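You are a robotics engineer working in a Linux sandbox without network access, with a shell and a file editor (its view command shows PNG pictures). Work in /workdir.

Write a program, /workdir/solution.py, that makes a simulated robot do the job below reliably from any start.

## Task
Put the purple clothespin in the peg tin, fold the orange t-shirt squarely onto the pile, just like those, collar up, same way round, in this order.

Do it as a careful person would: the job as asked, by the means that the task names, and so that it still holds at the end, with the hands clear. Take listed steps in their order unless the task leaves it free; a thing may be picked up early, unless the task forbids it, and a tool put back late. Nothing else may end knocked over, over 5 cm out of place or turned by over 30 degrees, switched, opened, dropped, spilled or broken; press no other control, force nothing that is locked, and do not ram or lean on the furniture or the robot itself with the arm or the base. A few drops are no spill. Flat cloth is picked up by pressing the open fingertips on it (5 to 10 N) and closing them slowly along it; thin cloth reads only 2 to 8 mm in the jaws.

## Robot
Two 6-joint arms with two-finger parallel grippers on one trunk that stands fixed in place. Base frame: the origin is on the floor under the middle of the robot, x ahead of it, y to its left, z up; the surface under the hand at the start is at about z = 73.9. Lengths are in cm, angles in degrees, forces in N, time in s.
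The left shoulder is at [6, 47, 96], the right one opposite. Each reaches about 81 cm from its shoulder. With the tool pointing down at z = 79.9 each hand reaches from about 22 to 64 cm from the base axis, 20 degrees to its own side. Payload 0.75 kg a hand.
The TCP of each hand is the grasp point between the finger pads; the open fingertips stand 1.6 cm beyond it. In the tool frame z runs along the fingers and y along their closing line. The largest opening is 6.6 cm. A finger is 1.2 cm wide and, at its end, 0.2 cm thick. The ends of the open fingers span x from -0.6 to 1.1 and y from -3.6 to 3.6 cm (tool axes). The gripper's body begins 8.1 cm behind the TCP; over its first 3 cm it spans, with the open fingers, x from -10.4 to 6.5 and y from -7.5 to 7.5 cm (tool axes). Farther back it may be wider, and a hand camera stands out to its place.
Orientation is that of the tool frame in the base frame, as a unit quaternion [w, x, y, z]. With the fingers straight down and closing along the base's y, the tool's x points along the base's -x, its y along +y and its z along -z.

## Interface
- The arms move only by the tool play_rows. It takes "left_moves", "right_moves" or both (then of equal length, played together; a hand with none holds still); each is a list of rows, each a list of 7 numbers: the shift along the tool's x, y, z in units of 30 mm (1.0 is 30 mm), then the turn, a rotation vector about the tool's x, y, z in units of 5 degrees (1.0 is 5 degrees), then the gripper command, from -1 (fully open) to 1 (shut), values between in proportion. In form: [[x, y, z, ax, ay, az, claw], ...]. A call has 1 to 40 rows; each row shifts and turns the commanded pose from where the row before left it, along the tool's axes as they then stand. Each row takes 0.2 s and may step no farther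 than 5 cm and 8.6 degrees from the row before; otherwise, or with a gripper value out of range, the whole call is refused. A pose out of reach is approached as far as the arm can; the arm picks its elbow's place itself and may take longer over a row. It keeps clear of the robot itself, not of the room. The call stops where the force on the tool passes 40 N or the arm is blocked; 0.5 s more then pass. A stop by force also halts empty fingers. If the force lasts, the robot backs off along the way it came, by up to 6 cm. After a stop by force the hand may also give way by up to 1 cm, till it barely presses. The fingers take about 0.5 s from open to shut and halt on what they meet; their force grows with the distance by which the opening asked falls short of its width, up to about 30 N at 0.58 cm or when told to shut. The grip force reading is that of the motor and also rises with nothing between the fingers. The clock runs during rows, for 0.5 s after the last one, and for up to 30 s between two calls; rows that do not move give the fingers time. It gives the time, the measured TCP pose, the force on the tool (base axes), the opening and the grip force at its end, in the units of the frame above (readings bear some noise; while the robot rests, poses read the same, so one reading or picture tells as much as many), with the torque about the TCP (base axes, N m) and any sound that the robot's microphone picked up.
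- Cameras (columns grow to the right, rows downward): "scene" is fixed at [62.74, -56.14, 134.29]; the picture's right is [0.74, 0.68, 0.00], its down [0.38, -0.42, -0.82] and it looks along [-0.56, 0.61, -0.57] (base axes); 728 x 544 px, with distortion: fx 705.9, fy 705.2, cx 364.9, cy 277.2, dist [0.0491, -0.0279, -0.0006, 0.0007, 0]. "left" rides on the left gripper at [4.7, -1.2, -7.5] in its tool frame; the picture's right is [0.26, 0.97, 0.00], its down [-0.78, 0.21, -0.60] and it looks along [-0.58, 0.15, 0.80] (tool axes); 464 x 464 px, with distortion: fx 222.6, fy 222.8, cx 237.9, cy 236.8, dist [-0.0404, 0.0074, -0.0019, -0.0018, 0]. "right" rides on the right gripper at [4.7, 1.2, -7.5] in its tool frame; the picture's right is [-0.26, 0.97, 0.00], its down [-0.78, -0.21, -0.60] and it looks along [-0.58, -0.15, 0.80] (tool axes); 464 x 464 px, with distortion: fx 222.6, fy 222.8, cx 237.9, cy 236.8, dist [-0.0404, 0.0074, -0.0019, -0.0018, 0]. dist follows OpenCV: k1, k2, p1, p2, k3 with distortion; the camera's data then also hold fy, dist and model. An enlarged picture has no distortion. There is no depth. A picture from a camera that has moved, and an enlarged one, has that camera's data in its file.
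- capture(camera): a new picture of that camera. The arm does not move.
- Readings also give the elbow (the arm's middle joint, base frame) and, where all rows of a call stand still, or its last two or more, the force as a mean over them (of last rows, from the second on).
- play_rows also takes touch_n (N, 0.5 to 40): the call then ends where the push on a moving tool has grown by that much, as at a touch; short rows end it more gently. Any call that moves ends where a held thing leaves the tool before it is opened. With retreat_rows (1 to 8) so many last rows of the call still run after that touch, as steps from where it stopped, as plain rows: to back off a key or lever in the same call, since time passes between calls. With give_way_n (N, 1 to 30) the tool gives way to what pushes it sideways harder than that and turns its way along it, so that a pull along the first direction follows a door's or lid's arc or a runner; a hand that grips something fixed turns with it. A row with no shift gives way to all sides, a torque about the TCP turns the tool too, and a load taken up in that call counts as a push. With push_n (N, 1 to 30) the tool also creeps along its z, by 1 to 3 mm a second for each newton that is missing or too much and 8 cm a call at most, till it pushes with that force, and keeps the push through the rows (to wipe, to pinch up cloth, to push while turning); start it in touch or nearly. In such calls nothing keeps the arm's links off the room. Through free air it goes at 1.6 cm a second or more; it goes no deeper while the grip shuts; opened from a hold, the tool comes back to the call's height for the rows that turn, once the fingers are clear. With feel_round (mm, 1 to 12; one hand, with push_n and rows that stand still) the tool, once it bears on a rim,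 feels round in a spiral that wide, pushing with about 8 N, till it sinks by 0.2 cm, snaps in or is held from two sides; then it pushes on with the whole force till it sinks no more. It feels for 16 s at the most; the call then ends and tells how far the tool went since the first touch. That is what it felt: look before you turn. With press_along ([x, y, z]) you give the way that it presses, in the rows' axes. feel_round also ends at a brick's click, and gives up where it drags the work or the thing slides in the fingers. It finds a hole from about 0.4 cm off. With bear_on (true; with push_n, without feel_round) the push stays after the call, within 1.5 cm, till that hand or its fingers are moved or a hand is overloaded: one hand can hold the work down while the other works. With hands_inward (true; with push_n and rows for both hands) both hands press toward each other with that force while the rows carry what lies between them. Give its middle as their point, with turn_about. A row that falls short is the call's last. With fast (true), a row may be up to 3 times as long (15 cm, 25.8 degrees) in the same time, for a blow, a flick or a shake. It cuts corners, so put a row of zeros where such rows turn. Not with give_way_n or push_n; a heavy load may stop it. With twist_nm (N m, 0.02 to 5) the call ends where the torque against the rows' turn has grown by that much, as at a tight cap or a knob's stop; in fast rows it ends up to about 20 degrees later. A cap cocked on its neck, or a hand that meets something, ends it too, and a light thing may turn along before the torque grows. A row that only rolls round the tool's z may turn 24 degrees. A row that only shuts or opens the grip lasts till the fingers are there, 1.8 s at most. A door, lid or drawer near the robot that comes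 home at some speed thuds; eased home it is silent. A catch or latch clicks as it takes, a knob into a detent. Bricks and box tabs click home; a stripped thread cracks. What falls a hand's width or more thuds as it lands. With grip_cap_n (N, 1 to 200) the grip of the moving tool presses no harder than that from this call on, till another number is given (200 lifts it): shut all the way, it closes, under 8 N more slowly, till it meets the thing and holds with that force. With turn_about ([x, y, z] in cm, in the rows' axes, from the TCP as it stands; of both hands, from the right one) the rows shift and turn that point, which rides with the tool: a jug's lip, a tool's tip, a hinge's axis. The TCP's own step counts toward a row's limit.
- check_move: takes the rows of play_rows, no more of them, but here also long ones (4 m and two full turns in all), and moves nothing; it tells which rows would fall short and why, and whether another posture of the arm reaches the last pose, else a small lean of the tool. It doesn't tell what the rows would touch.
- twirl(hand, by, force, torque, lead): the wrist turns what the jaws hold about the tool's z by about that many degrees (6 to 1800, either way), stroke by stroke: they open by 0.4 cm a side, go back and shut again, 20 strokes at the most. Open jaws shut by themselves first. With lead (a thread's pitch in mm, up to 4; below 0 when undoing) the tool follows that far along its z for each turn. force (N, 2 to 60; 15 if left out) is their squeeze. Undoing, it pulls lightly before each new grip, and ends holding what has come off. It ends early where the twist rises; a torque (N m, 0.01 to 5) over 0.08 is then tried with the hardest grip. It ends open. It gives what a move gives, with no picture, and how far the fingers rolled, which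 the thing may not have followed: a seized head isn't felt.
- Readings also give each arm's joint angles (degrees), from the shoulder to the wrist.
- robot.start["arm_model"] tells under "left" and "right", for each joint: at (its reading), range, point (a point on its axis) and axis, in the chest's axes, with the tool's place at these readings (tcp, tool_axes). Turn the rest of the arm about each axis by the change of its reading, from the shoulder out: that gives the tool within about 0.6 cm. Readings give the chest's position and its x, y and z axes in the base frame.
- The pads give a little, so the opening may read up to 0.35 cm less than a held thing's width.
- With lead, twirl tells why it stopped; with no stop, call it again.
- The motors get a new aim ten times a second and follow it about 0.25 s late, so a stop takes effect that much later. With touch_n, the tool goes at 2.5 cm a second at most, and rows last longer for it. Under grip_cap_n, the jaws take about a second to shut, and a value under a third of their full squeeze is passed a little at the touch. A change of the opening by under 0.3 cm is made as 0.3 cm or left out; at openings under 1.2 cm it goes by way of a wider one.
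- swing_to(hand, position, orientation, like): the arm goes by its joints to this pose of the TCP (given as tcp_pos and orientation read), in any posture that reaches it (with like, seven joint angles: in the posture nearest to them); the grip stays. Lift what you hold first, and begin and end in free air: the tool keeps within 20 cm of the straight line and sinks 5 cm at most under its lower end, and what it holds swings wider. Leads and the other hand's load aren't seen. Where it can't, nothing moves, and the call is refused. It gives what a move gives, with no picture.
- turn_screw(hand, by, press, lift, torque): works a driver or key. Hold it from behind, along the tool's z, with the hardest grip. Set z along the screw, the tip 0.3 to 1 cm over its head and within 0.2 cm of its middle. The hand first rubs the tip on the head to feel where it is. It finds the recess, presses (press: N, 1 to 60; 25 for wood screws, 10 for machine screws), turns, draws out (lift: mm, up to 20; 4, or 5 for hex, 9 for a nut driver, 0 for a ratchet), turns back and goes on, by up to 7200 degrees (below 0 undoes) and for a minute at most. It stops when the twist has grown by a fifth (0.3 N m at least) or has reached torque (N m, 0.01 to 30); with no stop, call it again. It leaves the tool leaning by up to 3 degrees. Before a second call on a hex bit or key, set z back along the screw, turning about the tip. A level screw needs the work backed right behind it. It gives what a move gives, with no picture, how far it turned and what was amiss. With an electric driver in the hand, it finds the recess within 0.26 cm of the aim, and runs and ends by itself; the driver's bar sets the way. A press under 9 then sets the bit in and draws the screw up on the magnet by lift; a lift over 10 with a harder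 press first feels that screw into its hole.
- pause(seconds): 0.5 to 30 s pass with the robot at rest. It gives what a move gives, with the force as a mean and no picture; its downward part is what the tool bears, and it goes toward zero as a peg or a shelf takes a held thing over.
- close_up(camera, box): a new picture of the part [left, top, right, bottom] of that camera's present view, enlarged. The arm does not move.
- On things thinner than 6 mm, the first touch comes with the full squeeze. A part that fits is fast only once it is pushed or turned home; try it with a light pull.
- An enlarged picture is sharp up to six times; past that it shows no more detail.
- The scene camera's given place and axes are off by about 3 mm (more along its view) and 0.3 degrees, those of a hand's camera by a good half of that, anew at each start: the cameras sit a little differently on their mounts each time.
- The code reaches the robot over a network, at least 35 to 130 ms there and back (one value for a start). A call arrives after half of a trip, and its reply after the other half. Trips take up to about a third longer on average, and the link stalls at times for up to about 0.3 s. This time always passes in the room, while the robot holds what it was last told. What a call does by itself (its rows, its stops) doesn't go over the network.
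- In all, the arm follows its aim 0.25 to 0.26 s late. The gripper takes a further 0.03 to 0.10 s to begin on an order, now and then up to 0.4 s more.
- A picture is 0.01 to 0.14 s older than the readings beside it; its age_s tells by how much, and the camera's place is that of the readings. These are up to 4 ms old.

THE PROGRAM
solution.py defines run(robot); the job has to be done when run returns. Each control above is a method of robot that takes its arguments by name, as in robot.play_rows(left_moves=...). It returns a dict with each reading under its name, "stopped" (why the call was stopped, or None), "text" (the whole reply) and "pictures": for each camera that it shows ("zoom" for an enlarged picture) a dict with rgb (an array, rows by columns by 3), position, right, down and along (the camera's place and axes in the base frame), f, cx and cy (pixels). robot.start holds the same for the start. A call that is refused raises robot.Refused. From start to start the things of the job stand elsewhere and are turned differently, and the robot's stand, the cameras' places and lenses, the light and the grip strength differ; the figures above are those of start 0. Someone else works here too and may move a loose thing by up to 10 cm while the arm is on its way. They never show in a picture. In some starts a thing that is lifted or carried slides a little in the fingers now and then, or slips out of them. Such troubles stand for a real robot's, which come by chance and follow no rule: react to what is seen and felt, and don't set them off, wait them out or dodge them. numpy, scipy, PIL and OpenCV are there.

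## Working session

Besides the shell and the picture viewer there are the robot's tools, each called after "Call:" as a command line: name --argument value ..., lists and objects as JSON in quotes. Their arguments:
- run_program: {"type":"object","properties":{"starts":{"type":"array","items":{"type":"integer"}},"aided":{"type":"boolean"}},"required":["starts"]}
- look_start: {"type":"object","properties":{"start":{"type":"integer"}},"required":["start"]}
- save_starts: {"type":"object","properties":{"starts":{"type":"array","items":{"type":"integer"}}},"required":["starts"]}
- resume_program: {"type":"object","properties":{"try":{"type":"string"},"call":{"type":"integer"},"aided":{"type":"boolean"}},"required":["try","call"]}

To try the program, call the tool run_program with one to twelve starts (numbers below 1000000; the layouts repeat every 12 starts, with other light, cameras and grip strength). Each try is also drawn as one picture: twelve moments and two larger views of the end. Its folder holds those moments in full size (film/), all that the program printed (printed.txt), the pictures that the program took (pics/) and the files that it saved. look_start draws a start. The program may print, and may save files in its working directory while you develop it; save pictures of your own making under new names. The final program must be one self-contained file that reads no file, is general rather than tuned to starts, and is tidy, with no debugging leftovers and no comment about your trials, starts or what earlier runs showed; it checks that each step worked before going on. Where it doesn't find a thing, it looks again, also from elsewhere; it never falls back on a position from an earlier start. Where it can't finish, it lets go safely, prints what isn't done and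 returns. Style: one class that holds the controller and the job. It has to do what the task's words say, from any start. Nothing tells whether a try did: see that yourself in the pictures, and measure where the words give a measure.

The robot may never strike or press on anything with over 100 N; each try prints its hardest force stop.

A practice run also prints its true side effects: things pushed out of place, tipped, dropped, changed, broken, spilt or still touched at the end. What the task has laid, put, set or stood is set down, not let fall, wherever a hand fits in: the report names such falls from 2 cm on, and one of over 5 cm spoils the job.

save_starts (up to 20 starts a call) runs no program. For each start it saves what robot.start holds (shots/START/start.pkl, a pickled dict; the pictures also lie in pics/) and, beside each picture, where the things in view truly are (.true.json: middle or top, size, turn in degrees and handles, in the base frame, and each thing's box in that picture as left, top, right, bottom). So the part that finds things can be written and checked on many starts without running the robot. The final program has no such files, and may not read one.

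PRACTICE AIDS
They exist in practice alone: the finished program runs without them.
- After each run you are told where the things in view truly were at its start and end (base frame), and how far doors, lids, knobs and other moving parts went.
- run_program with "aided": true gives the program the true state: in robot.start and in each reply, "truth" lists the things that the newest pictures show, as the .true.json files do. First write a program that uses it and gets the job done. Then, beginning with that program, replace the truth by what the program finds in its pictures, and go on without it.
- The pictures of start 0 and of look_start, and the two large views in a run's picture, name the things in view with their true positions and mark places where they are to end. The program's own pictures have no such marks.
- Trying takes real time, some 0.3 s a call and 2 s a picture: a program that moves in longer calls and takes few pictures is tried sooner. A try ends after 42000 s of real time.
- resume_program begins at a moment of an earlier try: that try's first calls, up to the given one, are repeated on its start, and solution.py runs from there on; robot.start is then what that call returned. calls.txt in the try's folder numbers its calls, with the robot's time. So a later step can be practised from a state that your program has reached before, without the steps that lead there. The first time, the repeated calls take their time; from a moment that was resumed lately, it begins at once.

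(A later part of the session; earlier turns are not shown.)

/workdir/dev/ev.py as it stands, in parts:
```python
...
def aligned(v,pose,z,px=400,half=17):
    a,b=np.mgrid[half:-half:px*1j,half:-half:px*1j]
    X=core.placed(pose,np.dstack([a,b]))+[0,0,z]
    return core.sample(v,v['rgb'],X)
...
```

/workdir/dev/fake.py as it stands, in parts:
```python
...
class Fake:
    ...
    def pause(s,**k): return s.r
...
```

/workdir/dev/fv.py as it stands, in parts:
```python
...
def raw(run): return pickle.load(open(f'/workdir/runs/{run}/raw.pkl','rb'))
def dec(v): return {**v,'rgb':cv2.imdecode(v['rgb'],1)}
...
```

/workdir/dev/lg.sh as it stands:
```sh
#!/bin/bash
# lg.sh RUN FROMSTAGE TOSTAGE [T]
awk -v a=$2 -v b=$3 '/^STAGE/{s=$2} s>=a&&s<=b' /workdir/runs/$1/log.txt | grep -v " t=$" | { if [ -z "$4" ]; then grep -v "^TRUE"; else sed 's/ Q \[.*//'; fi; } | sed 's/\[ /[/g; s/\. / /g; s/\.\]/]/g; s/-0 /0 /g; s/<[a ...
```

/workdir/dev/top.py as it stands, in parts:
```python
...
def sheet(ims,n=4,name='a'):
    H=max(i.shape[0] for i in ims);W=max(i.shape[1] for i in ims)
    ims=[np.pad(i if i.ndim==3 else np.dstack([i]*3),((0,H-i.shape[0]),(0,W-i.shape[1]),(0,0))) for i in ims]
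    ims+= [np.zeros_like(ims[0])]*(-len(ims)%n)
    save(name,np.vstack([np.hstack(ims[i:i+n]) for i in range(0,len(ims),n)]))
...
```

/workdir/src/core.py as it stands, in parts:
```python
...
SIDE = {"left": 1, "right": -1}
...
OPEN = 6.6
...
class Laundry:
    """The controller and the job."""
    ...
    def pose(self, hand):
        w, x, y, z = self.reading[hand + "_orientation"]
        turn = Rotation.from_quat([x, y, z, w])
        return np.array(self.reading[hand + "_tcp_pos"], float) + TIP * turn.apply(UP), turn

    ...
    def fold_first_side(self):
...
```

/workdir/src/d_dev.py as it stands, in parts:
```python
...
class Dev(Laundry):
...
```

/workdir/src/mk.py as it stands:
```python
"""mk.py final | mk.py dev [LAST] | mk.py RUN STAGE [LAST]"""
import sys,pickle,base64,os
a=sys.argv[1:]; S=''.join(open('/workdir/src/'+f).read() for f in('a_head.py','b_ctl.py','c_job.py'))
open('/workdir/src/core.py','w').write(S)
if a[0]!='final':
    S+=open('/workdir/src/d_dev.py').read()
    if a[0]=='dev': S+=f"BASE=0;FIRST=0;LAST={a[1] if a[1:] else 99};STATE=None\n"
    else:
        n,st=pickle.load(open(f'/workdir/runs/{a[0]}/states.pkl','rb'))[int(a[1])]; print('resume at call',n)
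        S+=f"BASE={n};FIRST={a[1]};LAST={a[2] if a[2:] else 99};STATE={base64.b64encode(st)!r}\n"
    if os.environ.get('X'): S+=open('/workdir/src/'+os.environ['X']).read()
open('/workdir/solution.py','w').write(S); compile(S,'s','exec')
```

```bash
cd /workdir/dev; ./lg.sh 053_start940015 2 2 | grep -v -E "press|rise|survey" | cut -c1-220; python3 st.py 051 2,3,4
```

```text
STAGE 2 fold_second_side call 131 table 74.64 squint [1.3 0 4.8] [-4.1 -1.2 1.9] w=0
132 carry t=144.6 | l [54.3 23.1 83.5] d=[0.2 -0.5 0.7] l=16 F=[3 -2 -1] g=0.16/34 | r [23.5 15.2 79.3] d=[0.8 0 1.2] l=20 F=[-1 -3 1] g=0.16/34
133 settle t=145.4 | l [54 23.3 82.9] d=[0.1 -0.7 0.2] l=16 F=[4 -2 -2] g=0.16/33 | r [23 15.2 78.2] d=[1.1 0.1 0.2] l=21 F=[0 1 0] g=0.16/33
134 carry t=150.0 | l [55.1 -2.9 77.8] d=[1 -0.4 1.8] l=36 F=[0 0 2] g=0.16/33 | r [22.9 5.5 75.4] d=[0.2 0.3 -0.6] l=12 F=[1 4 3] g=0.16/33
135 settle t=150.9 | l [54.2 -2.4 75.4] d=[1 -0.2 1.1] l=36 F=[3 -1 1] g=0.16/32 | r [22.8 5.2 75.5] d=[0.3 0.3 -1 ] l=12 F=[2 5 0] g=0.16/33
136 settle t=151.7 | l [54.1 -2.3 75.4] d=[1 0 -0.4] l=35 F=[3 -3 1] g=0.16/34 | r [22.7 5.1 75.7] d=[0.3 0.2 -0.8] l=12 F=[2 5 -1] g=0.16/33
137 let_go t=154.3 | l [53.5 -5.1 78 ] d=[0.4 0.4 -1.8] l=36 F=[0 0 -2] g=1.27/0 | r [22.7 1.6 79.7] d=[0.2 0 -0.6] l=13 F=[0 3 -1] g=1.27/0
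FIT shirt [19.5 -1.8 5.5 -1 7.6 11 1 9 8.8] cov 1.00 out 0.00 guess [20.5 1.5 0 ]
1206 yaw 2 w [8.  8.4] [8.8 9.2] |2 -43,-3 -42,1 -9,-5 -9,7 size [22.3 17.4] |3 -6,3 -7,-2 -9,3 -7,-5 |5 -5,3 -5,-3 -8,1 -4,-6 |6 -2,6 -5,2 -4,6 -7,-2
2405 yaw 2 w [7.6 8.8] [9.9 8.9] |2 -42,-1 -43,4 -9,-5 -8,5 size [21.7 17.9] |3 -6,2 -6,-3 -11,3 -6,-4 |5 -5,3 -6,-2 -9,4 -6,-4 |6 -2,6 -6,3 -3,10 -7,2
2411 yaw -7 w [8.1 7.5] [8.6 8.9] |2 -41,-3 -42,1 -9,-6 -10,7 size [21.9 17.1] |3 -6,1 -6,-2 -8,4 -8,-7 |5 -4,2 -5,-3 -6,4 -6,-7 |6 -0,5 -5,3 1,8 -9,2
15608 yaw -0 w [8.5 7.9] [8.  7.8] |2 -42,-1 -43,1 -9,-7 -10,6 size [22.2 16.9] |3 -6,0 -6,-2 -9,5 -8,-6 |5 -4,4 -5,1 -5,9 -8,-2 |6 1,6 -2,5 4,9 -7,5
39610 yaw 4 w [7.8 8.2] [9.9 8.3] |2 -42,-1 -42,5 -11,-5 -9,5 size [21.9 18.2] |3 -6,3 -6,-4 -8,6 -6,-5 |5 -5,3 -5,-4 -7,5 -4,-5 |6 -0,6 -7,1 0,8 -7,1
48002 yaw 0 w [7.1 8.8] [8.7 8.6] |2 -42,-1 -43,1 -9,-7 -8,6 size [21.9 17.2] |3 -7,1 -6,-1 -7,5 -6,-5 |5 -2,4 -3,3 1,8 -5,-0 |6 3,4 1,4 7,4 -3,4
61204 yaw -3 w [6.9 9.1] [9.4 9. ] |2 -41,0 -43,2 -9,-5 -8,5 size [21.  18.3] |3 -6,1 -5,-2 -10,2 -6,-4 |5 -5,2 -5,-1 -9,4 -7,-3 |6 -3,4 -5,2 -6,7 -7,0
270009 yaw 3 w [8.7 8.9] [9.5 9.6] |2 -43,-3 -42,3 -10,-5 -10,6 size [21.6 19. ] |3 -6,3 -6,-3 -9,2 -7,-4 |5 -4,5 -7,-1 -8,4 -8,-1 |6 1,6 -6,5 -2,9 -6,6
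360000
371005 yaw 0 w [8.6 8.8] [9.5 8.3] |2 -42,-2 -43,3 -11,-6 -8,5 size [22.  17.9] |3 -6,3 -6,-3 -10,4 -6,-3 |5 -2,5 -5,0 -5,8 -6,0 |6 3,5 -3,5 4,9 -3,5
593007 yaw 0 w [7.7 9.2] [9.4 9. ] |2 -41,1 -42,4 -9,-5 -8,6 size [21.6 18.3] |3 -7,1 -6,-2 -8,4 -5,-4 |5 -6,2 -5,-1 -7,5 -5,-3 |6 -3,6 -5,3 -2,9 -6,1
940015 yaw 9 w [ 7.4 10.1] [10.7 10.5] |2 -41,1 -42,9 -10,-1 -8,6 size [-1. 10.] |3 7,-2 6,12 14,2 7,1
```

View /workdir/pics/a.png

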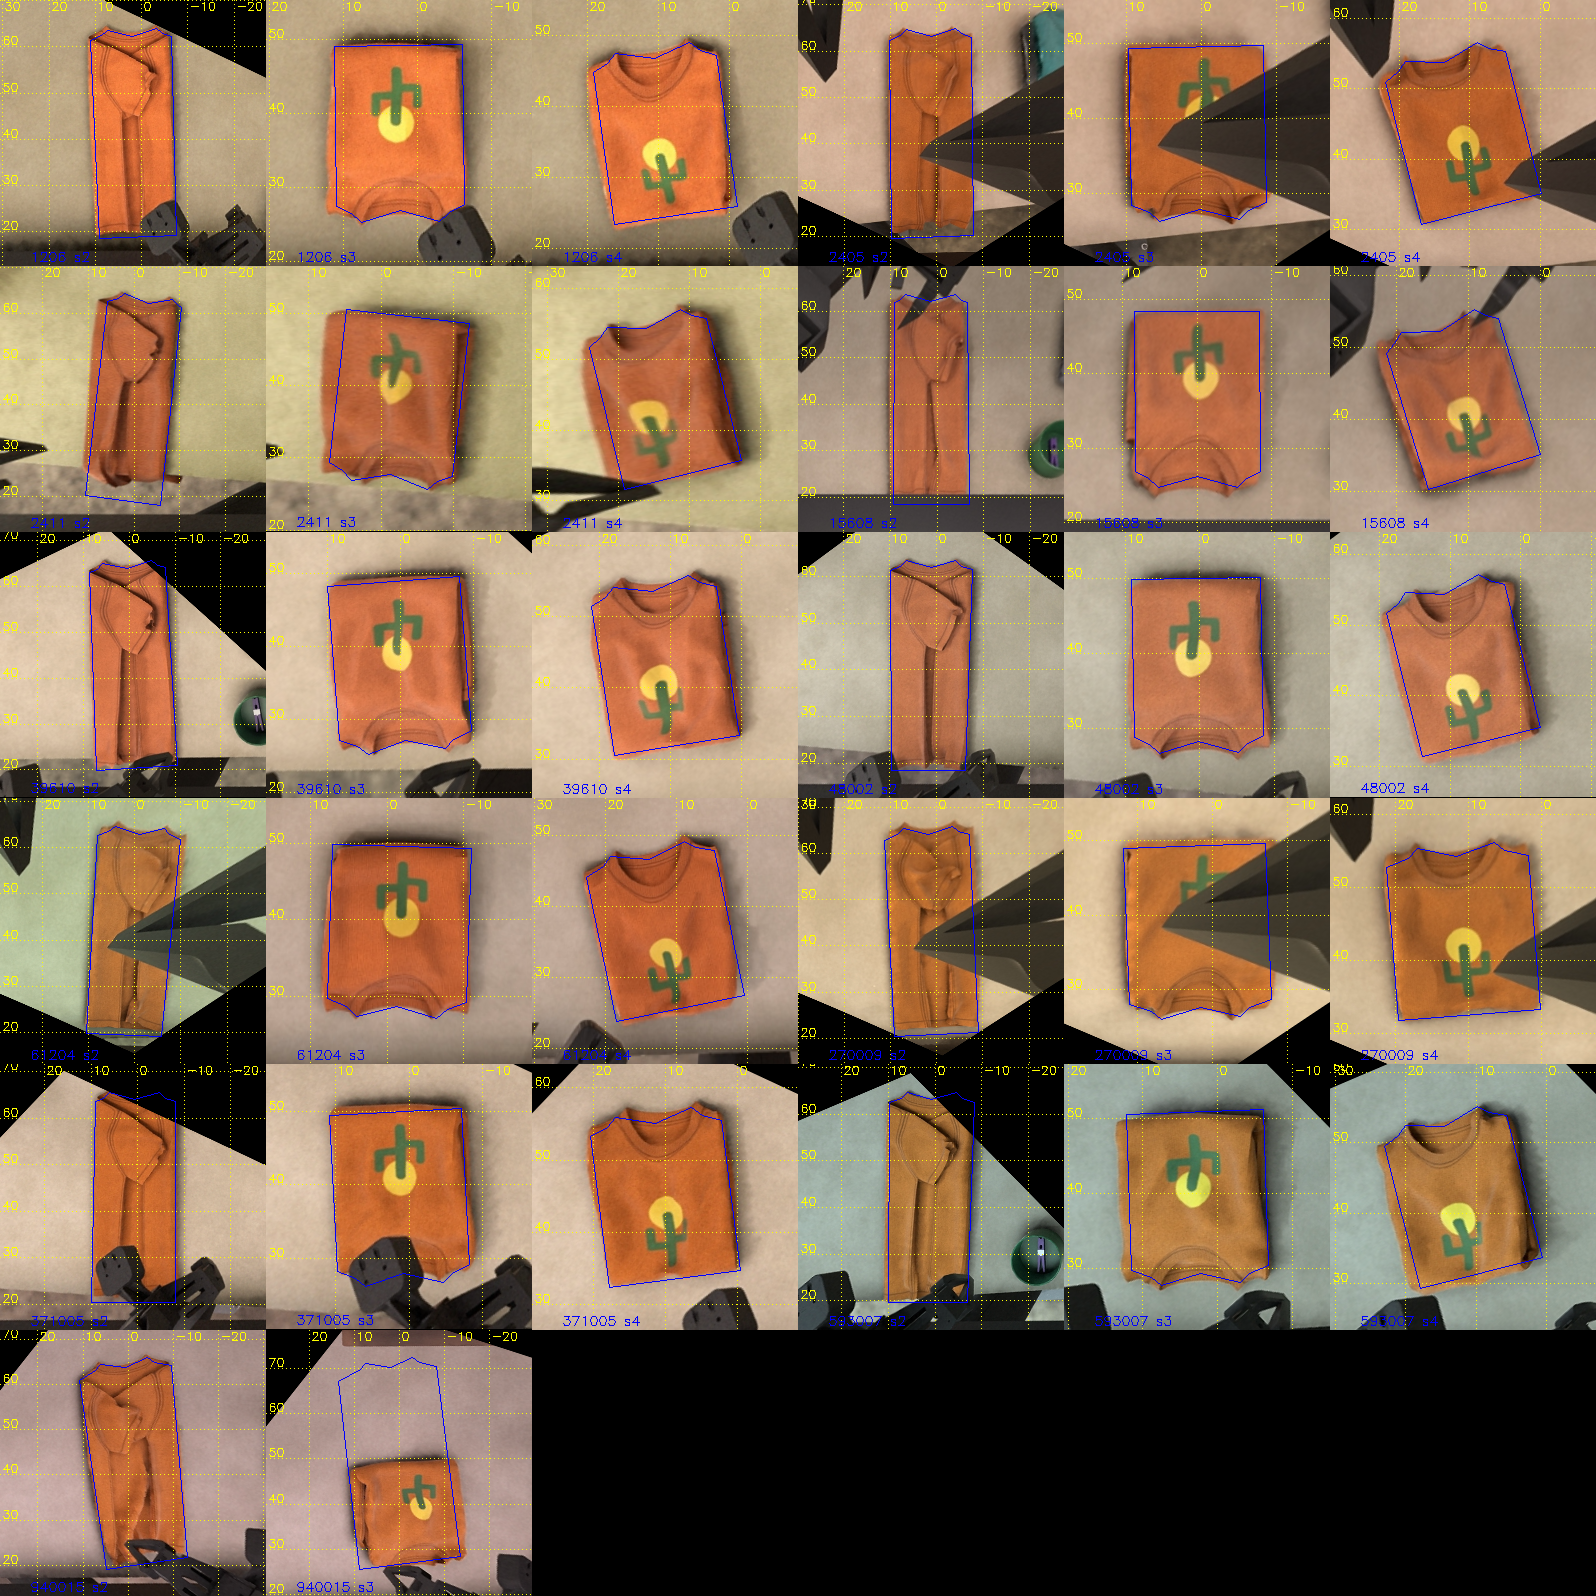

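```bash
cd /workdir/dev; python3 - <<'E'
from ev import *
T=[]
for r,ns in (('051_start940015',(118,119,120,139)),('053_start940015',(140,141,142))):
    W=dict((k,v) for k,v in raw(r) if isinstance(k,int))
    for n in ns:
        im=aligned(dec(W[n]['pic']),[42,-3,0],75,400,28); cv2.putText(im,r[:3]+' '+str(n),(3,14),0,.5,(0,0,255)); T.append(im)
W=dict((k,v) for k,v in raw('051_start360000') if isinstance(k,int))
T.append(aligned(dec(W[87]['pic']),[42,3,0],75,400,28))
sheet(T,4)
E
```

```text
(no output)
```

View /workdir/pics/a.png

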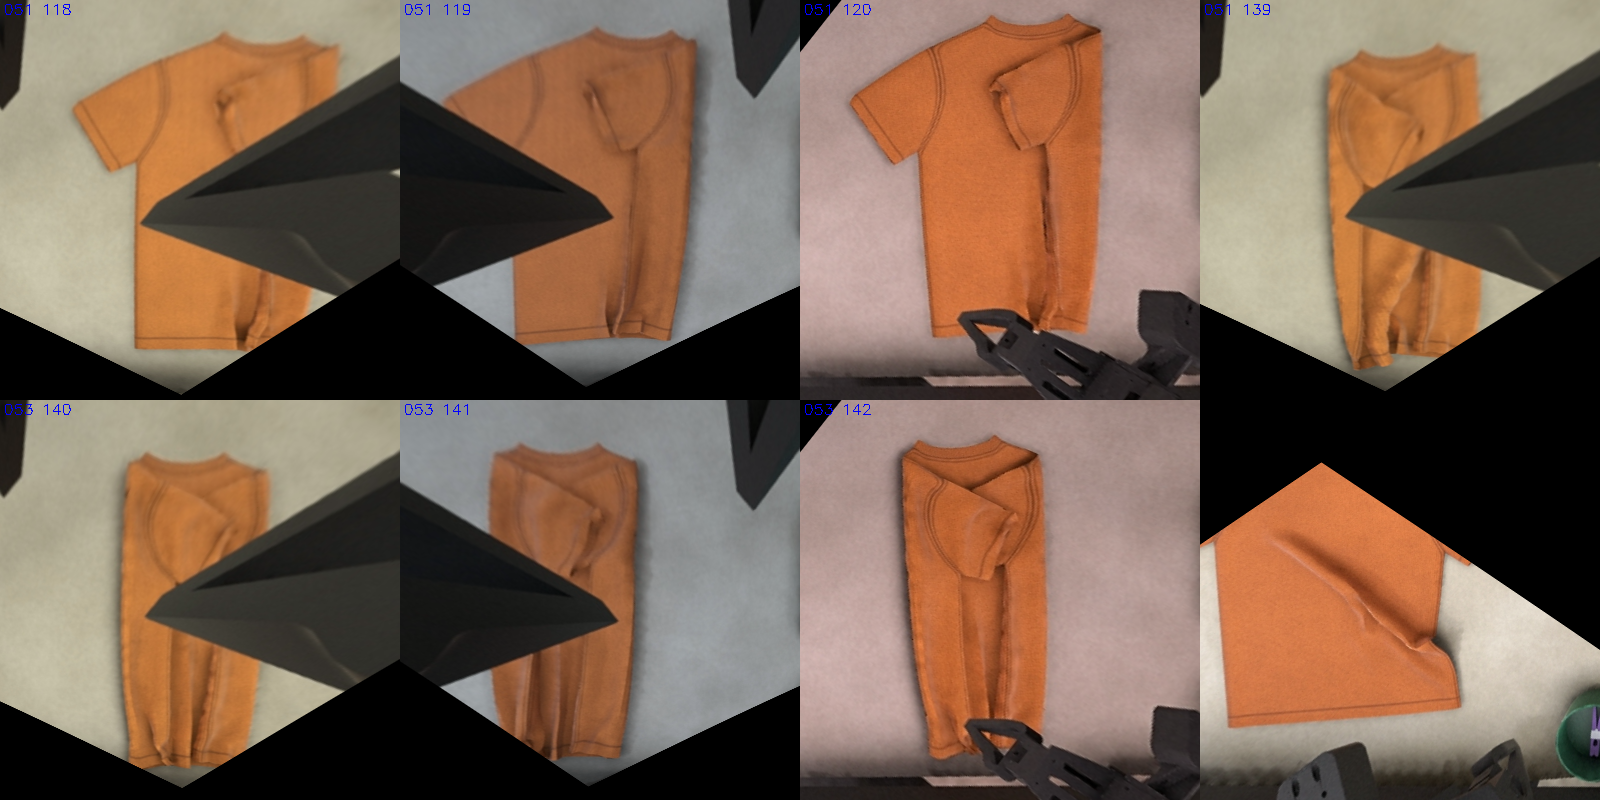

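```bash
cd /workdir; cat > src/x_t.py <<'E'
BASE=87
def ffs(s):
    s.reading = s.robot.r.pause(seconds=.5)
    s.aim = {h: s.pose(h) for h in SIDE}; s.gap = dict.fromkeys(SIDE, OPEN)
    Laundry.fold_first_side(s)
Dev.fold_first_side = ffs
E
X=x_t.py python3 src/mk.py 051_start360000 1 2
```

```text
resume at call 63
```

Call:
resume_program --try "051_start360000" --call 87 --aided true

```text
start 360000: the program ran to its end; ended at 169 s after 74 calls; force stops 0; side effects: none; picture: runs/054_start360000/film.png
truly, at the start (base frame, cm): purple clothespin middle [25.2, 35.2, 74.8], turned -132.0 degrees; peg tin top [24.5, -24.8, 74.8], turned -178.0 degrees; orange t-shirt middle [44.4, 4.2, 74.6], its own corners (two of the hem, then the upper outer ends) [[22.8, -14.5, 74.5], [19.8, 18.6, 74.6], [53.5, 30.3, 74.6], [58.1, -19.9, 74.7]], the middle of its top edge [64.6, 6.0, 74.5], 100% lying open; peg tin middle [24.5, -24.8, 76.4], turned -88.0 degrees; clothespin jaw middle [24.6, 35.6, 74.8], turned to -0.0 degrees (shut 0.0, open 14.0); folded child t-shirt middle [48.1, -40.1, 77.5], turned -72.0 degrees; folded child t-shirt middle [47.9, -39.2, 75.4], turned -75.0 degrees
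truly, at the end (base frame, cm): purple clothespin middle [24.4, -25.0, 75.2], turned 174.0 degrees; peg tin top [24.5, -24.8, 74.8], turned -178.0 degrees; orange t-shirt middle [43.0, 1.3, 75.1], its own corners (two of the hem, then the upper outer ends) [[20.9, 0.4, 76.5], [20.5, 3.4, 76.5], [54.2, -4.6, 76.0], [56.0, 5.1, 75.8]], the middle of its top edge [62.9, 1.3, 74.5], 51% lying open; peg tin middle [24.5, -24.8, 76.4], turned -88.0 degrees; clothespin jaw middle [24.4, -24.1, 75.2], turned to -0.0 degrees (shut 0.0, open 14.0); folded child t-shirt middle [48.1, -40.1, 77.5], turned -72.0 degrees; folded child t-shirt middle [47.9, -39.2, 75.4], turned -75.0 degrees
truly, parts that move: clothespin jaw turns from 0 (shut) to 14 (open) degrees: -0 at the start, -0 to -0 on the way, -0 at the end
```

```bash
cd /workdir; python3 src/mk.py dev
```

```text
(no output)
```

Call:
run_program --starts '[700008,123457,812342,55503,900004,333329,77778,240007,654320,18189,480010,999995]' --aided true

```text
start 700008: the program ran to its end; ended at 286 s after 232 calls; force stops 0; side effects: none; picture: runs/055_start700008/film.png
truly, at the start (base frame, cm): purple clothespin middle [25.2, 35.2, 74.4], turned -132.0 degrees; peg tin top [24.5, -24.8, 74.4], turned -178.0 degrees; orange t-shirt middle [44.4, 4.2, 74.2], its own corners (two of the hem, then the upper outer ends) [[22.8, -14.5, 74.1], [19.8, 18.6, 74.2], [53.5, 30.3, 74.2], [58.1, -19.9, 74.3]], the middle of its top edge [64.6, 6.0, 74.1], 100% lying open; clothespin jaw middle [24.6, 35.6, 74.4], turned to -0.0 degrees (shut 0.0, open 14.0); peg tin middle [24.5, -24.8, 76.0], turned -88.0 degrees; folded child t-shirt middle [48.1, -40.1, 77.1], turned -72.0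 degrees; folded child t-shirt middle [47.9, -39.2, 74.9], turned -75.0 degrees
truly, at the end (base frame, cm): purple clothespin middle [24.0, -25.5, 74.8], turned 175.0 degrees; peg tin top [24.5, -24.9, 74.4], turned -178.0 degrees; orange t-shirt middle [47.3, -39.8, 79.4], its own corners (two of the hem, then the upper outer ends) [[53.5, -35.4, 79.5], [54.5, -39.2, 78.9], [49.3, -35.4, 79.2], [54.7, -42.5, 79.8]], the middle of its top edge [58.6, -36.2, 78.2], 28% lying open; folded child t-shirt middle [48.0, -40.1, 77.1], turned -72.0 degrees; folded child t-shirt middle [47.9, -39.2, 74.9], turned -75.0 degrees; peg tin middle [24.5, -24.9, 76.0], turned -88.0 degrees; clothespin jaw middle [24.0, -24.7, 74.8], turned to -0.0 degrees (shut 0.0, open 14.0); rag carton middle [66.4, -64.2, 79.9], turned -80.0 degrees; mending carton middle [56.0, 63.4, 79.9], turned -90.0 degrees
truly, parts that move: clothespin jaw turns from 0 (shut) to 14 (open) degrees: -0 at the start, -0 to -0 on the way, -0 at the end

start 123457: the program ran to its end; ended at 287 s after 207 calls; force stops 0; side effects: none; picture: runs/055_start123457/film.png
truly, at the start (base frame, cm): purple clothespin middle [29.1, 24.8, 74.8], turned 60.0 degrees; peg tin top [26.7, -49.7, 74.8], turned -179.0 degrees; orange t-shirt middle [46.8, -11.1, 74.6], its own corners (two of the hem, then the upper outer ends) [[22.4, -25.9, 74.5], [24.9, 7.3, 74.6], [60.1, 13.3, 74.7], [56.4, -37.1, 74.7]], the middle of its top edge [67.0, -12.6, 74.5], 100% lying open; peg tin middle [26.7, -49.7, 76.4], turned -89.0 degrees; folded child t-shirt middle [50.0, -51.2, 77.5], turned -111.0 degrees; folded child t-shirt middle [49.9, -50.8, 75.4], turned -113.0 degrees;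 clothespin jaw middle [29.9, 24.5, 74.8], turned to -0.0 degrees (shut 0.0, open 14.0)
truly, at the end (base frame, cm): purple clothespin middle [27.0, -49.3, 75.2], turned -179.0 degrees; peg tin top [26.7, -49.7, 74.8], turned -179.0 degrees; orange t-shirt middle [49.5, -51.1, 79.8], its own corners (two of the hem, then the upper outer ends) [[56.2, -52.3, 80.1], [54.3, -57.4, 79.9], [54.0, -49.3, 79.4], [56.4, -55.9, 79.9]], the middle of its top edge [59.8, -55.6, 78.7], 29% lying open; folded child t-shirt middle [50.0, -51.2, 77.5], turned -111.0 degrees; folded child t-shirt middle [49.9, -50.8, 75.4], turned -113.0 degrees; peg tin middle [26.7, -49.7, 76.4], turned -89.0 degrees; clothespin jaw middle [26.9, -48.5, 75.2], turned to -0.0 degrees (shut 0.0, open 14.0); mending carton middle [69.3, 44.4, 80.4], turned -99.0 degrees; rag carton middle [59.8, -83.2, 80.4], turned -89.0 degrees
truly, parts that move: clothespin jaw turns from 0 (shut) to 14 (open) degrees: -0 at the start, -0 to -0 on the way, -0 at the end

start 812342: the program ran to its end; ended at 290 s after 218 calls; force stops 0; side effects: none; picture: runs/055_start812342/film.png
truly, at the start (base frame, cm): purple clothespin middle [38.0, 25.7, 75.2], turned -161.0 degrees; peg tin top [33.8, -42.2, 75.1], turned 170.0 degrees; orange t-shirt middle [47.2, -10.3, 74.9], its own corners (two of the hem, then the upper outer ends) [[22.8, -25.1, 74.9], [25.5, 8.1, 74.9], [60.6, 13.9, 75.0], [56.6, -36.4, 75.0]], the middle of its top edge [67.4, -12.0, 74.8], 100% lying open; peg tin middle [33.8, -42.2, 76.7], turned -100.0 degrees; clothespin jaw middle [37.7, 26.4, 75.2], turned to -0.0 degrees (shut 0.0, open 14.0); folded child t-shirt middle [55.9, -51.4, 77.8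], turned -122.0 degrees; folded child t-shirt middle [55.8, -50.5, 75.7], turned -125.0 degrees
truly, at the end (base frame, cm): purple clothespin middle [33.4, -42.2, 75.6], turned -179.0 degrees; peg tin top [33.8, -42.2, 75.1], turned 170.0 degrees; orange t-shirt middle [55.2, -51.0, 80.0], its own corners (two of the hem, then the upper outer ends) [[63.9, -49.5, 80.0], [59.9, -56.5, 79.8], [61.9, -49.9, 79.8], [57.6, -58.1, 80.4]], the middle of its top edge [65.1, -57.4, 79.4], 29% lying open; folded child t-shirt middle [55.9, -51.4, 77.8], turned -122.0 degrees; folded child t-shirt middle [55.8, -50.5, 75.7], turned -125.0 degrees; peg tin middle [33.8, -42.2, 76.7], turned -100.0 degrees; clothespin jaw middle [33.3, -41.4, 75.6], turned to -0.0 degrees (shut 0.0, open 14.0); rag carton middle [60.1, -81.5, 80.7], turned -90.0 degrees; mending carton middle [71.9, 45.9, 80.7], turned -100.0 degrees
truly, parts that move: clothespin jaw turns from 0 (shut) to 14 (open) degrees: -0 at the start, -0 to -0 on the way, -0 at the end

start 55503: the program ran to its end; ended at 267 s after 208 calls; force stops 0; side effects: none; picture: runs/055_start55503/film.png
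truly, at the start (base frame, cm): purple clothespin middle [31.1, 38.0, 74.8], turned 16.0 degrees; peg tin top [30.7, -22.7, 74.8], turned 176.0 degrees; orange t-shirt middle [48.1, 8.2, 74.6], its own corners (two of the hem, then the upper outer ends) [[25.9, -9.7, 74.5], [24.0, 23.5, 74.6], [58.1, 34.1, 74.6], [61.0, -16.3, 74.6]], the middle of its top edge [68.3, 9.4, 74.5], 100% lying open; peg tin middle [30.7, -22.7, 76.3], turned -94.0 degrees; clothespin jaw middle [31.4, 37.2, 74.8], turned to -0.0 degrees (shut 0.0, open 14.0); folded child t-shirt middle [56.1, -36.2, 77.4], turned -74.0 degrees; folded child t-shirt middle [56.0, -35.3, 75.3], turned -76.0 degrees
truly, at the end (base frame, cm): purple clothespin middle [30.3, -22.4, 75.2], turned -1.0 degrees; peg tin top [30.7, -22.7, 74.8], turned 176.0 degrees; orange t-shirt middle [55.0, -36.2, 79.6], its own corners (two of the hem, then the upper outer ends) [[61.3, -31.2, 79.3], [62.3, -38.0, 79.6], [56.8, -32.6, 79.5], [60.9, -40.0, 80.0]], the middle of its top edge [66.8, -33.8, 78.7], 29% lying open; folded child t-shirt middle [56.1, -36.2, 77.4], turned -74.0 degrees; folded child t-shirt middle [56.0, -35.3, 75.3], turned -76.0 degrees; rag carton middle [70.5, -61.6, 80.3], turned -82.0 degrees; peg tin middle [30.7, -22.7, 76.3], turned -94.0 degrees; clothespin jaw middle [30.4, -23.2, 75.2], turned to -0.0 degrees (shut 0.0, open 14.0)
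truly, parts that move: clothespin jaw turns from 0 (shut) to 14 (open) degrees: -0 at the start, -0 to -0 on the way, -0 at the end

start 900004: the program ran to its end; ended at 325 s after 250 calls; force stops 0; side effects: yard tee is still touched; picture: runs/055_start900004/film.png
truly, at the start (base frame, cm): purple clothespin middle [37.2, 35.0, 73.7], turned -107.0 degrees; peg tin top [27.3, -31.2, 73.7], turned -174.0 degrees; orange t-shirt middle [44.5, -4.1, 73.5], its own corners (two of the hem, then the upper outer ends) [[21.8, -21.5, 73.4], [20.7, 11.7, 73.5], [55.1, 21.4, 73.5], [56.7, -29.0, 73.5]], the middle of its top edge [64.7, -3.5, 73.4], 100% lying open; peg tin middle [27.3, -31.2, 75.3], turned -84.0 degrees; clothespin jaw middle [36.4, 35.2, 73.7], turned to -0.0 degrees (shut 0.0, open 14.0); folded child t-shirt middle [49.1, -44.4, 76.4], turned -74.0 degrees; folded child t-shirt middle [49.0, -43.4, 74.2], turned -77.0 degrees
truly, at the end (base frame, cm): purple clothespin middle [27.3, -31.0, 74.1], turned -4.0 degrees; peg tin top [27.3, -31.2, 73.7], turned -174.0 degrees; orange t-shirt middle [44.1, -44.1, 83.7], its own corners (two of the hem, then the upper outer ends) [[43.2, -36.6, 77.9], [46.2, -41.6, 78.3], [44.6, -37.6, 79.4], [45.2, -44.0, 78.9]], the middle of its top edge [50.9, -37.3, 77.6], 16% lying open; folded child t-shirt middle [48.4, -45.6, 76.4], turned -61.0 degrees; folded child t-shirt middle [48.2, -45.3, 74.2], turned -66.0 degrees; clothespin jaw middle [27.3, -31.8, 74.1], turned to -0.0 degrees (shut 0.0, open 14.0); peg tin middle [27.3, -31.2, 75.3], turned -84.0 degrees; mending carton middle [62.5, 55.8, 79.2], turned -93.0 degrees; rag carton middle [66.7, -72.2, 79.2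], turned -83.0 degrees
truly, parts that move: clothespin jaw turns from 0 (shut) to 14 (open) degrees: -0 at the start, -0 to 2 on the way, -0 at the end
Stopped because the t-shirt does not lie square on the pile. Not done: making it smooth and square there

start 333329: the program ran to its end; ended at 268 s after 210 calls; force stops 0; side effects: none; picture: runs/055_start333329/film.png
truly, at the start (base frame, cm): purple clothespin middle [26.3, 36.7, 74.1], turned -52.0 degrees; peg tin top [33.4, -22.3, 74.1], turned -174.0 degrees; orange t-shirt middle [49.7, 8.4, 73.9], its own corners (two of the hem, then the upper outer ends) [[28.3, -10.5, 73.8], [25.0, 22.7, 73.8], [58.6, 34.6, 73.9], [63.6, -15.6, 73.9]], the middle of its top edge [69.8, 10.4, 73.8], 100% lying open; peg tin middle [33.4, -22.3, 75.6], turned -84.0 degrees; clothespin jaw middle [25.8, 36.1, 74.1], turned to -0.0 degrees (shut 0.0, open 14.0); folded child t-shirt middle [56.6, -28.0, 76.7], turned -86.0 degrees; folded child t-shirt middle [56.4, -27.9, 74.6], turned -89.0 degrees
truly, at the end (base frame, cm): purple clothespin middle [33.5, -22.2, 74.5], turned 0.0 degrees; orange t-shirt middle [55.6, -27.4, 79.1], its own corners (two of the hem, then the upper outer ends) [[62.1, -23.9, 78.8], [62.0, -28.2, 79.0], [58.8, -22.7, 78.6], [60.7, -32.6, 79.8]], the middle of its top edge [64.9, -26.1, 77.9], 27% lying open; folded child t-shirt middle [56.6, -28.1, 76.7], turned -86.0 degrees; folded child t-shirt middle [56.4, -28.0, 74.6], turned -89.0 degrees; peg tin middle [33.4, -22.3, 75.6], turned -84.0 degrees; clothespin jaw middle [33.5, -23.0, 74.5], turned to -0.0 degrees (shut 0.0, open 14.0); rag carton middle [76.1, -58.6, 79.6], turned -79.0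 degrees
truly, parts that move: clothespin jaw turns from 0 (shut) to 14 (open) degrees: -0 at the start, -0 to -0 on the way, -0 at the end

start 77778: the program ran to its end; ended at 281 s after 214 calls; force stops 0; side effects: none; picture: runs/055_start77778/film.png
truly, at the start (base frame, cm): purple clothespin middle [44.2, 34.0, 74.3], turned -143.0 degrees; peg tin top [24.6, -33.2, 74.3], turned 168.0 degrees; orange t-shirt middle [45.9, 3.0, 74.1], its own corners (two of the hem, then the upper outer ends) [[23.6, -14.9, 74.0], [21.8, 18.4, 74.0], [56.0, 28.8, 74.1], [58.7, -21.6, 74.1]], the middle of its top edge [66.1, 4.1, 74.0], 100% lying open; clothespin jaw middle [43.6, 34.6, 74.3], turned to -0.0 degrees (shut 0.0, open 14.0); peg tin middle [24.6, -33.2, 75.8], turned -102.0 degrees; folded child t-shirt middle [53.0, -40.2, 76.9], turned -66.0 degrees; folded child t-shirt middle [52.7, -40.0, 74.8], turned -68.0 degrees
truly, at the end (base frame, cm): purple clothespin middle [24.1, -33.0, 74.7], turned -178.0 degrees; peg tin top [24.7, -33.2, 74.3], turned 168.0 degrees; orange t-shirt middle [52.5, -41.0, 79.2], its own corners (two of the hem, then the upper outer ends) [[57.7, -36.0, 79.0], [59.6, -40.9, 78.9], [55.2, -34.9, 78.9], [60.1, -44.5, 80.5]], the middle of its top edge [63.7, -35.6, 78.0], 29% lying open; folded child t-shirt middle [53.0, -40.2, 76.9], turned -66.0 degrees; folded child t-shirt middle [52.7, -40.0, 74.8], turned -68.0 degrees; rag carton middle [62.4, -66.3, 79.8], turned -84.0 degrees; peg tin middle [24.7, -33.2, 75.8], turned -102.0 degrees; clothespin jaw middle [24.0, -32.2, 74.7], turned to -0.0 degrees (shut 0.0, open 14.0); mending carton middle [61.0, 61.7, 79.8], turned -94.0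 degrees
truly, parts that move: clothespin jaw turns from 0 (shut) to 14 (open) degrees: -0 at the start, -0 to -0 on the way, -0 at the end

start 240007: the program ran to its end; ended at 263 s after 204 calls; force stops 0; side effects: none; picture: runs/055_start240007/film.png
truly, at the start (base frame, cm): purple clothespin middle [34.4, 32.4, 75.5], turned 114.0 degrees; peg tin top [26.0, -37.4, 75.4], turned 167.0 degrees; orange t-shirt middle [43.0, 0.4, 75.2], its own corners (two of the hem, then the upper outer ends) [[19.7, -16.0, 75.2], [20.0, 17.3, 75.2], [54.8, 25.5, 75.3], [54.2, -25.0, 75.3]], the middle of its top edge [63.3, 0.2, 75.1], 100% lying open; clothespin jaw middle [35.1, 32.8, 75.5], turned to -0.0 degrees (shut 0.0, open 14.0); peg tin middle [26.0, -37.4, 77.0], turned -103.0 degrees; folded child t-shirt middle [48.7, -42.5, 78.1], turned -93.0 degrees; folded child t-shirt middle [48.5, -42.4, 76.0], turned -95.0 degrees
truly, at the end (base frame, cm): purple clothespin middle [25.9, -37.0, 75.9], turned -177.0 degrees; peg tin top [26.0, -37.4, 75.4], turned 167.0 degrees; orange t-shirt middle [48.3, -42.5, 80.2], its own corners (two of the hem, then the upper outer ends) [[56.4, -39.8, 79.9], [55.4, -45.1, 80.1], [52.6, -39.4, 79.9], [53.0, -48.1, 80.6]], the middle of its top edge [60.2, -43.0, 79.2], 29% lying open; folded child t-shirt middle [48.7, -42.5, 78.1], turned -93.0 degrees; folded child t-shirt middle [48.5, -42.4, 76.0], turned -95.0 degrees; peg tin middle [26.0, -37.4, 77.0], turned -103.0 degrees; clothespin jaw middle [25.7, -36.2, 75.9], turned to -0.0 degrees (shut 0.0, open 14.0); rag carton middle [63.3, -71.2, 81.0], turned -85.0 degrees; mending carton middle [63.0, 56.8, 81.0], turned -95.0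 degrees
truly, parts that move: clothespin jaw turns from 0 (shut) to 14 (open) degrees: -0 at the start, -0 to -0 on the way, -0 at the end

start 654320: the program ran to its end; ended at 160 s after 143 calls; force stops 0; side effects: none; picture: runs/055_start654320/film.png
truly, at the start (base frame, cm): purple clothespin middle [28.4, 46.8, 75.2], turned -62.0 degrees; peg tin top [30.3, -25.0, 75.1], turned 168.0 degrees; orange t-shirt middle [50.4, 11.2, 74.9], its own corners (two of the hem, then the upper outer ends) [[29.0, -7.8, 74.9], [25.6, 25.3, 74.9], [59.2, 37.4, 75.0], [64.3, -12.8, 75.0]], the middle of its top edge [70.5, 13.2, 74.8], 100% lying open; peg tin middle [30.3, -25.0, 76.7], turned -102.0 degrees; clothespin jaw middle [27.7, 46.4, 75.2], turned to -0.0 degrees (shut 0.0, open 14.0); folded child t-shirt middle [55.0, -36.7, 77.8], turned -98.0 degrees
truly, at the end (base frame, cm): purple clothespin middle [29.9, -24.1, 75.6], turned 2.0 degrees; peg tin top [30.3, -25.0, 75.1], turned 168.0 degrees; orange t-shirt middle [50.4, -8.2, 75.6], its own corners (two of the hem, then the upper outer ends) [[27.7, -11.4, 75.2], [31.3, 3.6, 74.8], [63.7, 9.7, 74.9], [56.7, -8.8, 79.4]], the middle of its top edge [67.0, -16.7, 74.8], 59% lying open; peg tin middle [30.3, -25.0, 76.7], turned -102.0 degrees; clothespin jaw middle [30.1, -24.9, 75.6], turned to -0.0 degrees (shut 0.0, open 14.0); folded child t-shirt middle [55.0, -36.7, 77.8], turned -98.0 degrees; folded child t-shirt middle [54.9, -36.9, 75.7], turned -100.0 degrees
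truly, parts that move: clothespin jaw turns from 0 (shut) to 14 (open) degrees: -0 at the start, -0 to -0 on the way, -0 at the end
Stopped because a side of the t-shirt does not lie folded in. Not done: folding in the t-shirt's first side; folding in its second side; folding it in half; turning it the pile's way round; laying it on the pile; making it smooth and square there

start 18189: the program ran to its end; ended at 351 s after 282 calls; force stops 0; side effects: none; picture: runs/055_start18189/film.png
truly, at the start (base frame, cm): purple clothespin middle [38.7, 24.7, 73.9], turned -160.0 degrees; peg tin top [31.1, -35.1, 73.8], turned -177.0 degrees; orange t-shirt middle [43.0, -3.7, 73.6], its own corners (two of the hem, then the upper outer ends) [[21.6, -22.5, 73.6], [18.4, 10.6, 73.6], [52.0, 22.5, 73.7], [56.9, -27.7, 73.7]], the middle of its top edge [63.2, -1.8, 73.6], 100% lying open; clothespin jaw middle [38.3, 25.4, 73.9], turned to -0.0 degrees (shut 0.0, open 14.0); peg tin middle [31.1, -35.1, 75.4], turned -87.0 degrees; folded child t-shirt middle [54.0, -44.1, 76.5], turned -100.0 degrees; folded child t-shirt middle [53.8, -43.8, 74.4], turned -103.0 degrees
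truly, at the end (base frame, cm): purple clothespin middle [31.3, -35.0, 74.3], turned 176.0 degrees; peg tin top [31.1, -35.1, 73.8], turned -177.0 degrees; orange t-shirt middle [52.0, -44.2, 78.9], its own corners (two of the hem, then the upper outer ends) [[60.3, -41.9, 78.4], [56.0, -48.5, 78.6], [56.6, -40.3, 78.5], [57.3, -49.6, 78.7]], the middle of its top edge [64.6, -46.0, 77.7], 28% lying open; folded child t-shirt middle [54.0, -44.1, 76.5], turned -100.0 degrees; folded child t-shirt middle [53.8, -43.8, 74.4], turned -103.0 degrees; peg tin middle [31.1, -35.1, 75.4], turned -87.0 degrees; clothespin jaw middle [31.3, -34.2, 74.3], turned to -0.0 degrees (shut 0.0, open 14.0); mending carton middle [55.5, 57.1, 79.4], turned -89.0 degrees; rag carton middle [69.4, -70.1, 79.4], turned -79.0 degrees
truly, parts that move: clothespin jaw turns from 0 (shut) to 14 (open) degrees: -0 at the start, -0 to -0 on the way, -0 at the end

start 480010: the program ran to its end; ended at 235 s after 196 calls; force stops 0; side effects: none; picture: runs/055_start480010/film.png
truly, at the start (base frame, cm): purple clothespin middle [29.5, 20.2, 74.8], turned 17.0 degrees; peg tin top [32.9, -38.8, 74.7], turned -163.0 degrees; orange t-shirt middle [49.9, 0.9, 74.5], its own corners (two of the hem, then the upper outer ends) [[26.9, -15.9, 74.5], [26.6, 17.4, 74.5], [61.2, 26.2, 74.6], [61.6, -24.3, 74.6]], the middle of its top edge [70.2, 1.0, 74.5], 100% lying open; clothespin jaw middle [29.8, 19.5, 74.8], turned to -0.0 degrees (shut 0.0, open 14.0); peg tin middle [32.9, -38.8, 76.3], turned -73.0 degrees
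truly, at the end (base frame, cm): purple clothespin middle [32.7, -37.1, 75.2], turned 9.0 degrees; peg tin top [32.8, -38.8, 74.7], turned -163.0 degrees; orange t-shirt middle [43.1, 9.9, 75.6], its own corners (two of the hem, then the upper outer ends) [[50.5, 13.3, 75.1], [50.4, 7.3, 75.8], [47.4, 15.3, 75.3], [48.9, 5.0, 76.7]], the middle of its top edge [55.1, 11.4, 74.5], 28% lying open; mending carton middle [67.9, 58.0, 80.3], turned -95.0 degrees
truly, parts that move: clothespin jaw turns from 0 (shut) to 14 (open) degrees: -0 at the start, -0 to -0 on the way, -0 at the end
Stopped because row 1 steps farther than a row can; nothing moved. Not done: laying it on the pile; making it smooth and square there

start 999995: the program ran to its end; ended at 314 s after 226 calls; force stops 0; side effects: none; picture: runs/055_start999995/film.png
truly, at the start (base frame, cm): purple clothespin middle [52.8, 24.0, 73.6], turned 88.0 degrees; peg tin top [33.3, -41.8, 73.6], turned 179.0 degrees; orange t-shirt middle [50.6, -12.0, 73.4], its own corners (two of the hem, then the upper outer ends) [[26.6, -27.5, 73.3], [28.3, 5.8, 73.3], [63.3, 12.6, 73.4], [60.8, -37.8, 73.4]], the middle of its top edge [70.8, -13.1, 73.3], 100% lying open; peg tin middle [33.3, -41.8, 75.1], turned -91.0 degrees; folded child t-shirt middle [54.3, -55.1, 76.2], turned -87.0 degrees; folded child t-shirt middle [54.3, -54.3, 74.1], turned -90.0 degrees; clothespin jaw middle [53.6, 24.1, 73.6], turned to -0.0 degrees (shut 0.0, open 14.0)
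truly, at the end (base frame, cm): purple clothespin middle [33.0, -41.9, 74.0], turned -177.0 degrees; peg tin top [33.3, -41.8, 73.6], turned 179.0 degrees; orange t-shirt middle [53.9, -54.5, 78.6], its own corners (two of the hem, then the upper outer ends) [[61.0, -51.3, 78.0], [60.2, -56.4, 78.2], [54.3, -51.9, 78.1], [59.5, -60.3, 78.9]], the middle of its top edge [66.1, -54.2, 77.6], 27% lying open; folded child t-shirt middle [54.3, -55.1, 76.2], turned -87.0 degrees; folded child t-shirt middle [54.3, -54.3, 74.1], turned -90.0 degrees; peg tin middle [33.3, -41.8, 75.1], turned -91.0 degrees; clothespin jaw middle [32.9, -41.1, 74.0], turned to -0.0 degrees (shut 0.0, open 14.0); rag carton middle [64.3, -83.2, 79.1], turned -90.0 degrees; mending carton middle [74.6, 44.4, 79.1], turned -100.0 degrees
truly, parts that move: clothespin jaw turns from 0 (shut) to 14 (open) degrees: -0 at the start, -0 to -0 on the way, -0 at the end
```

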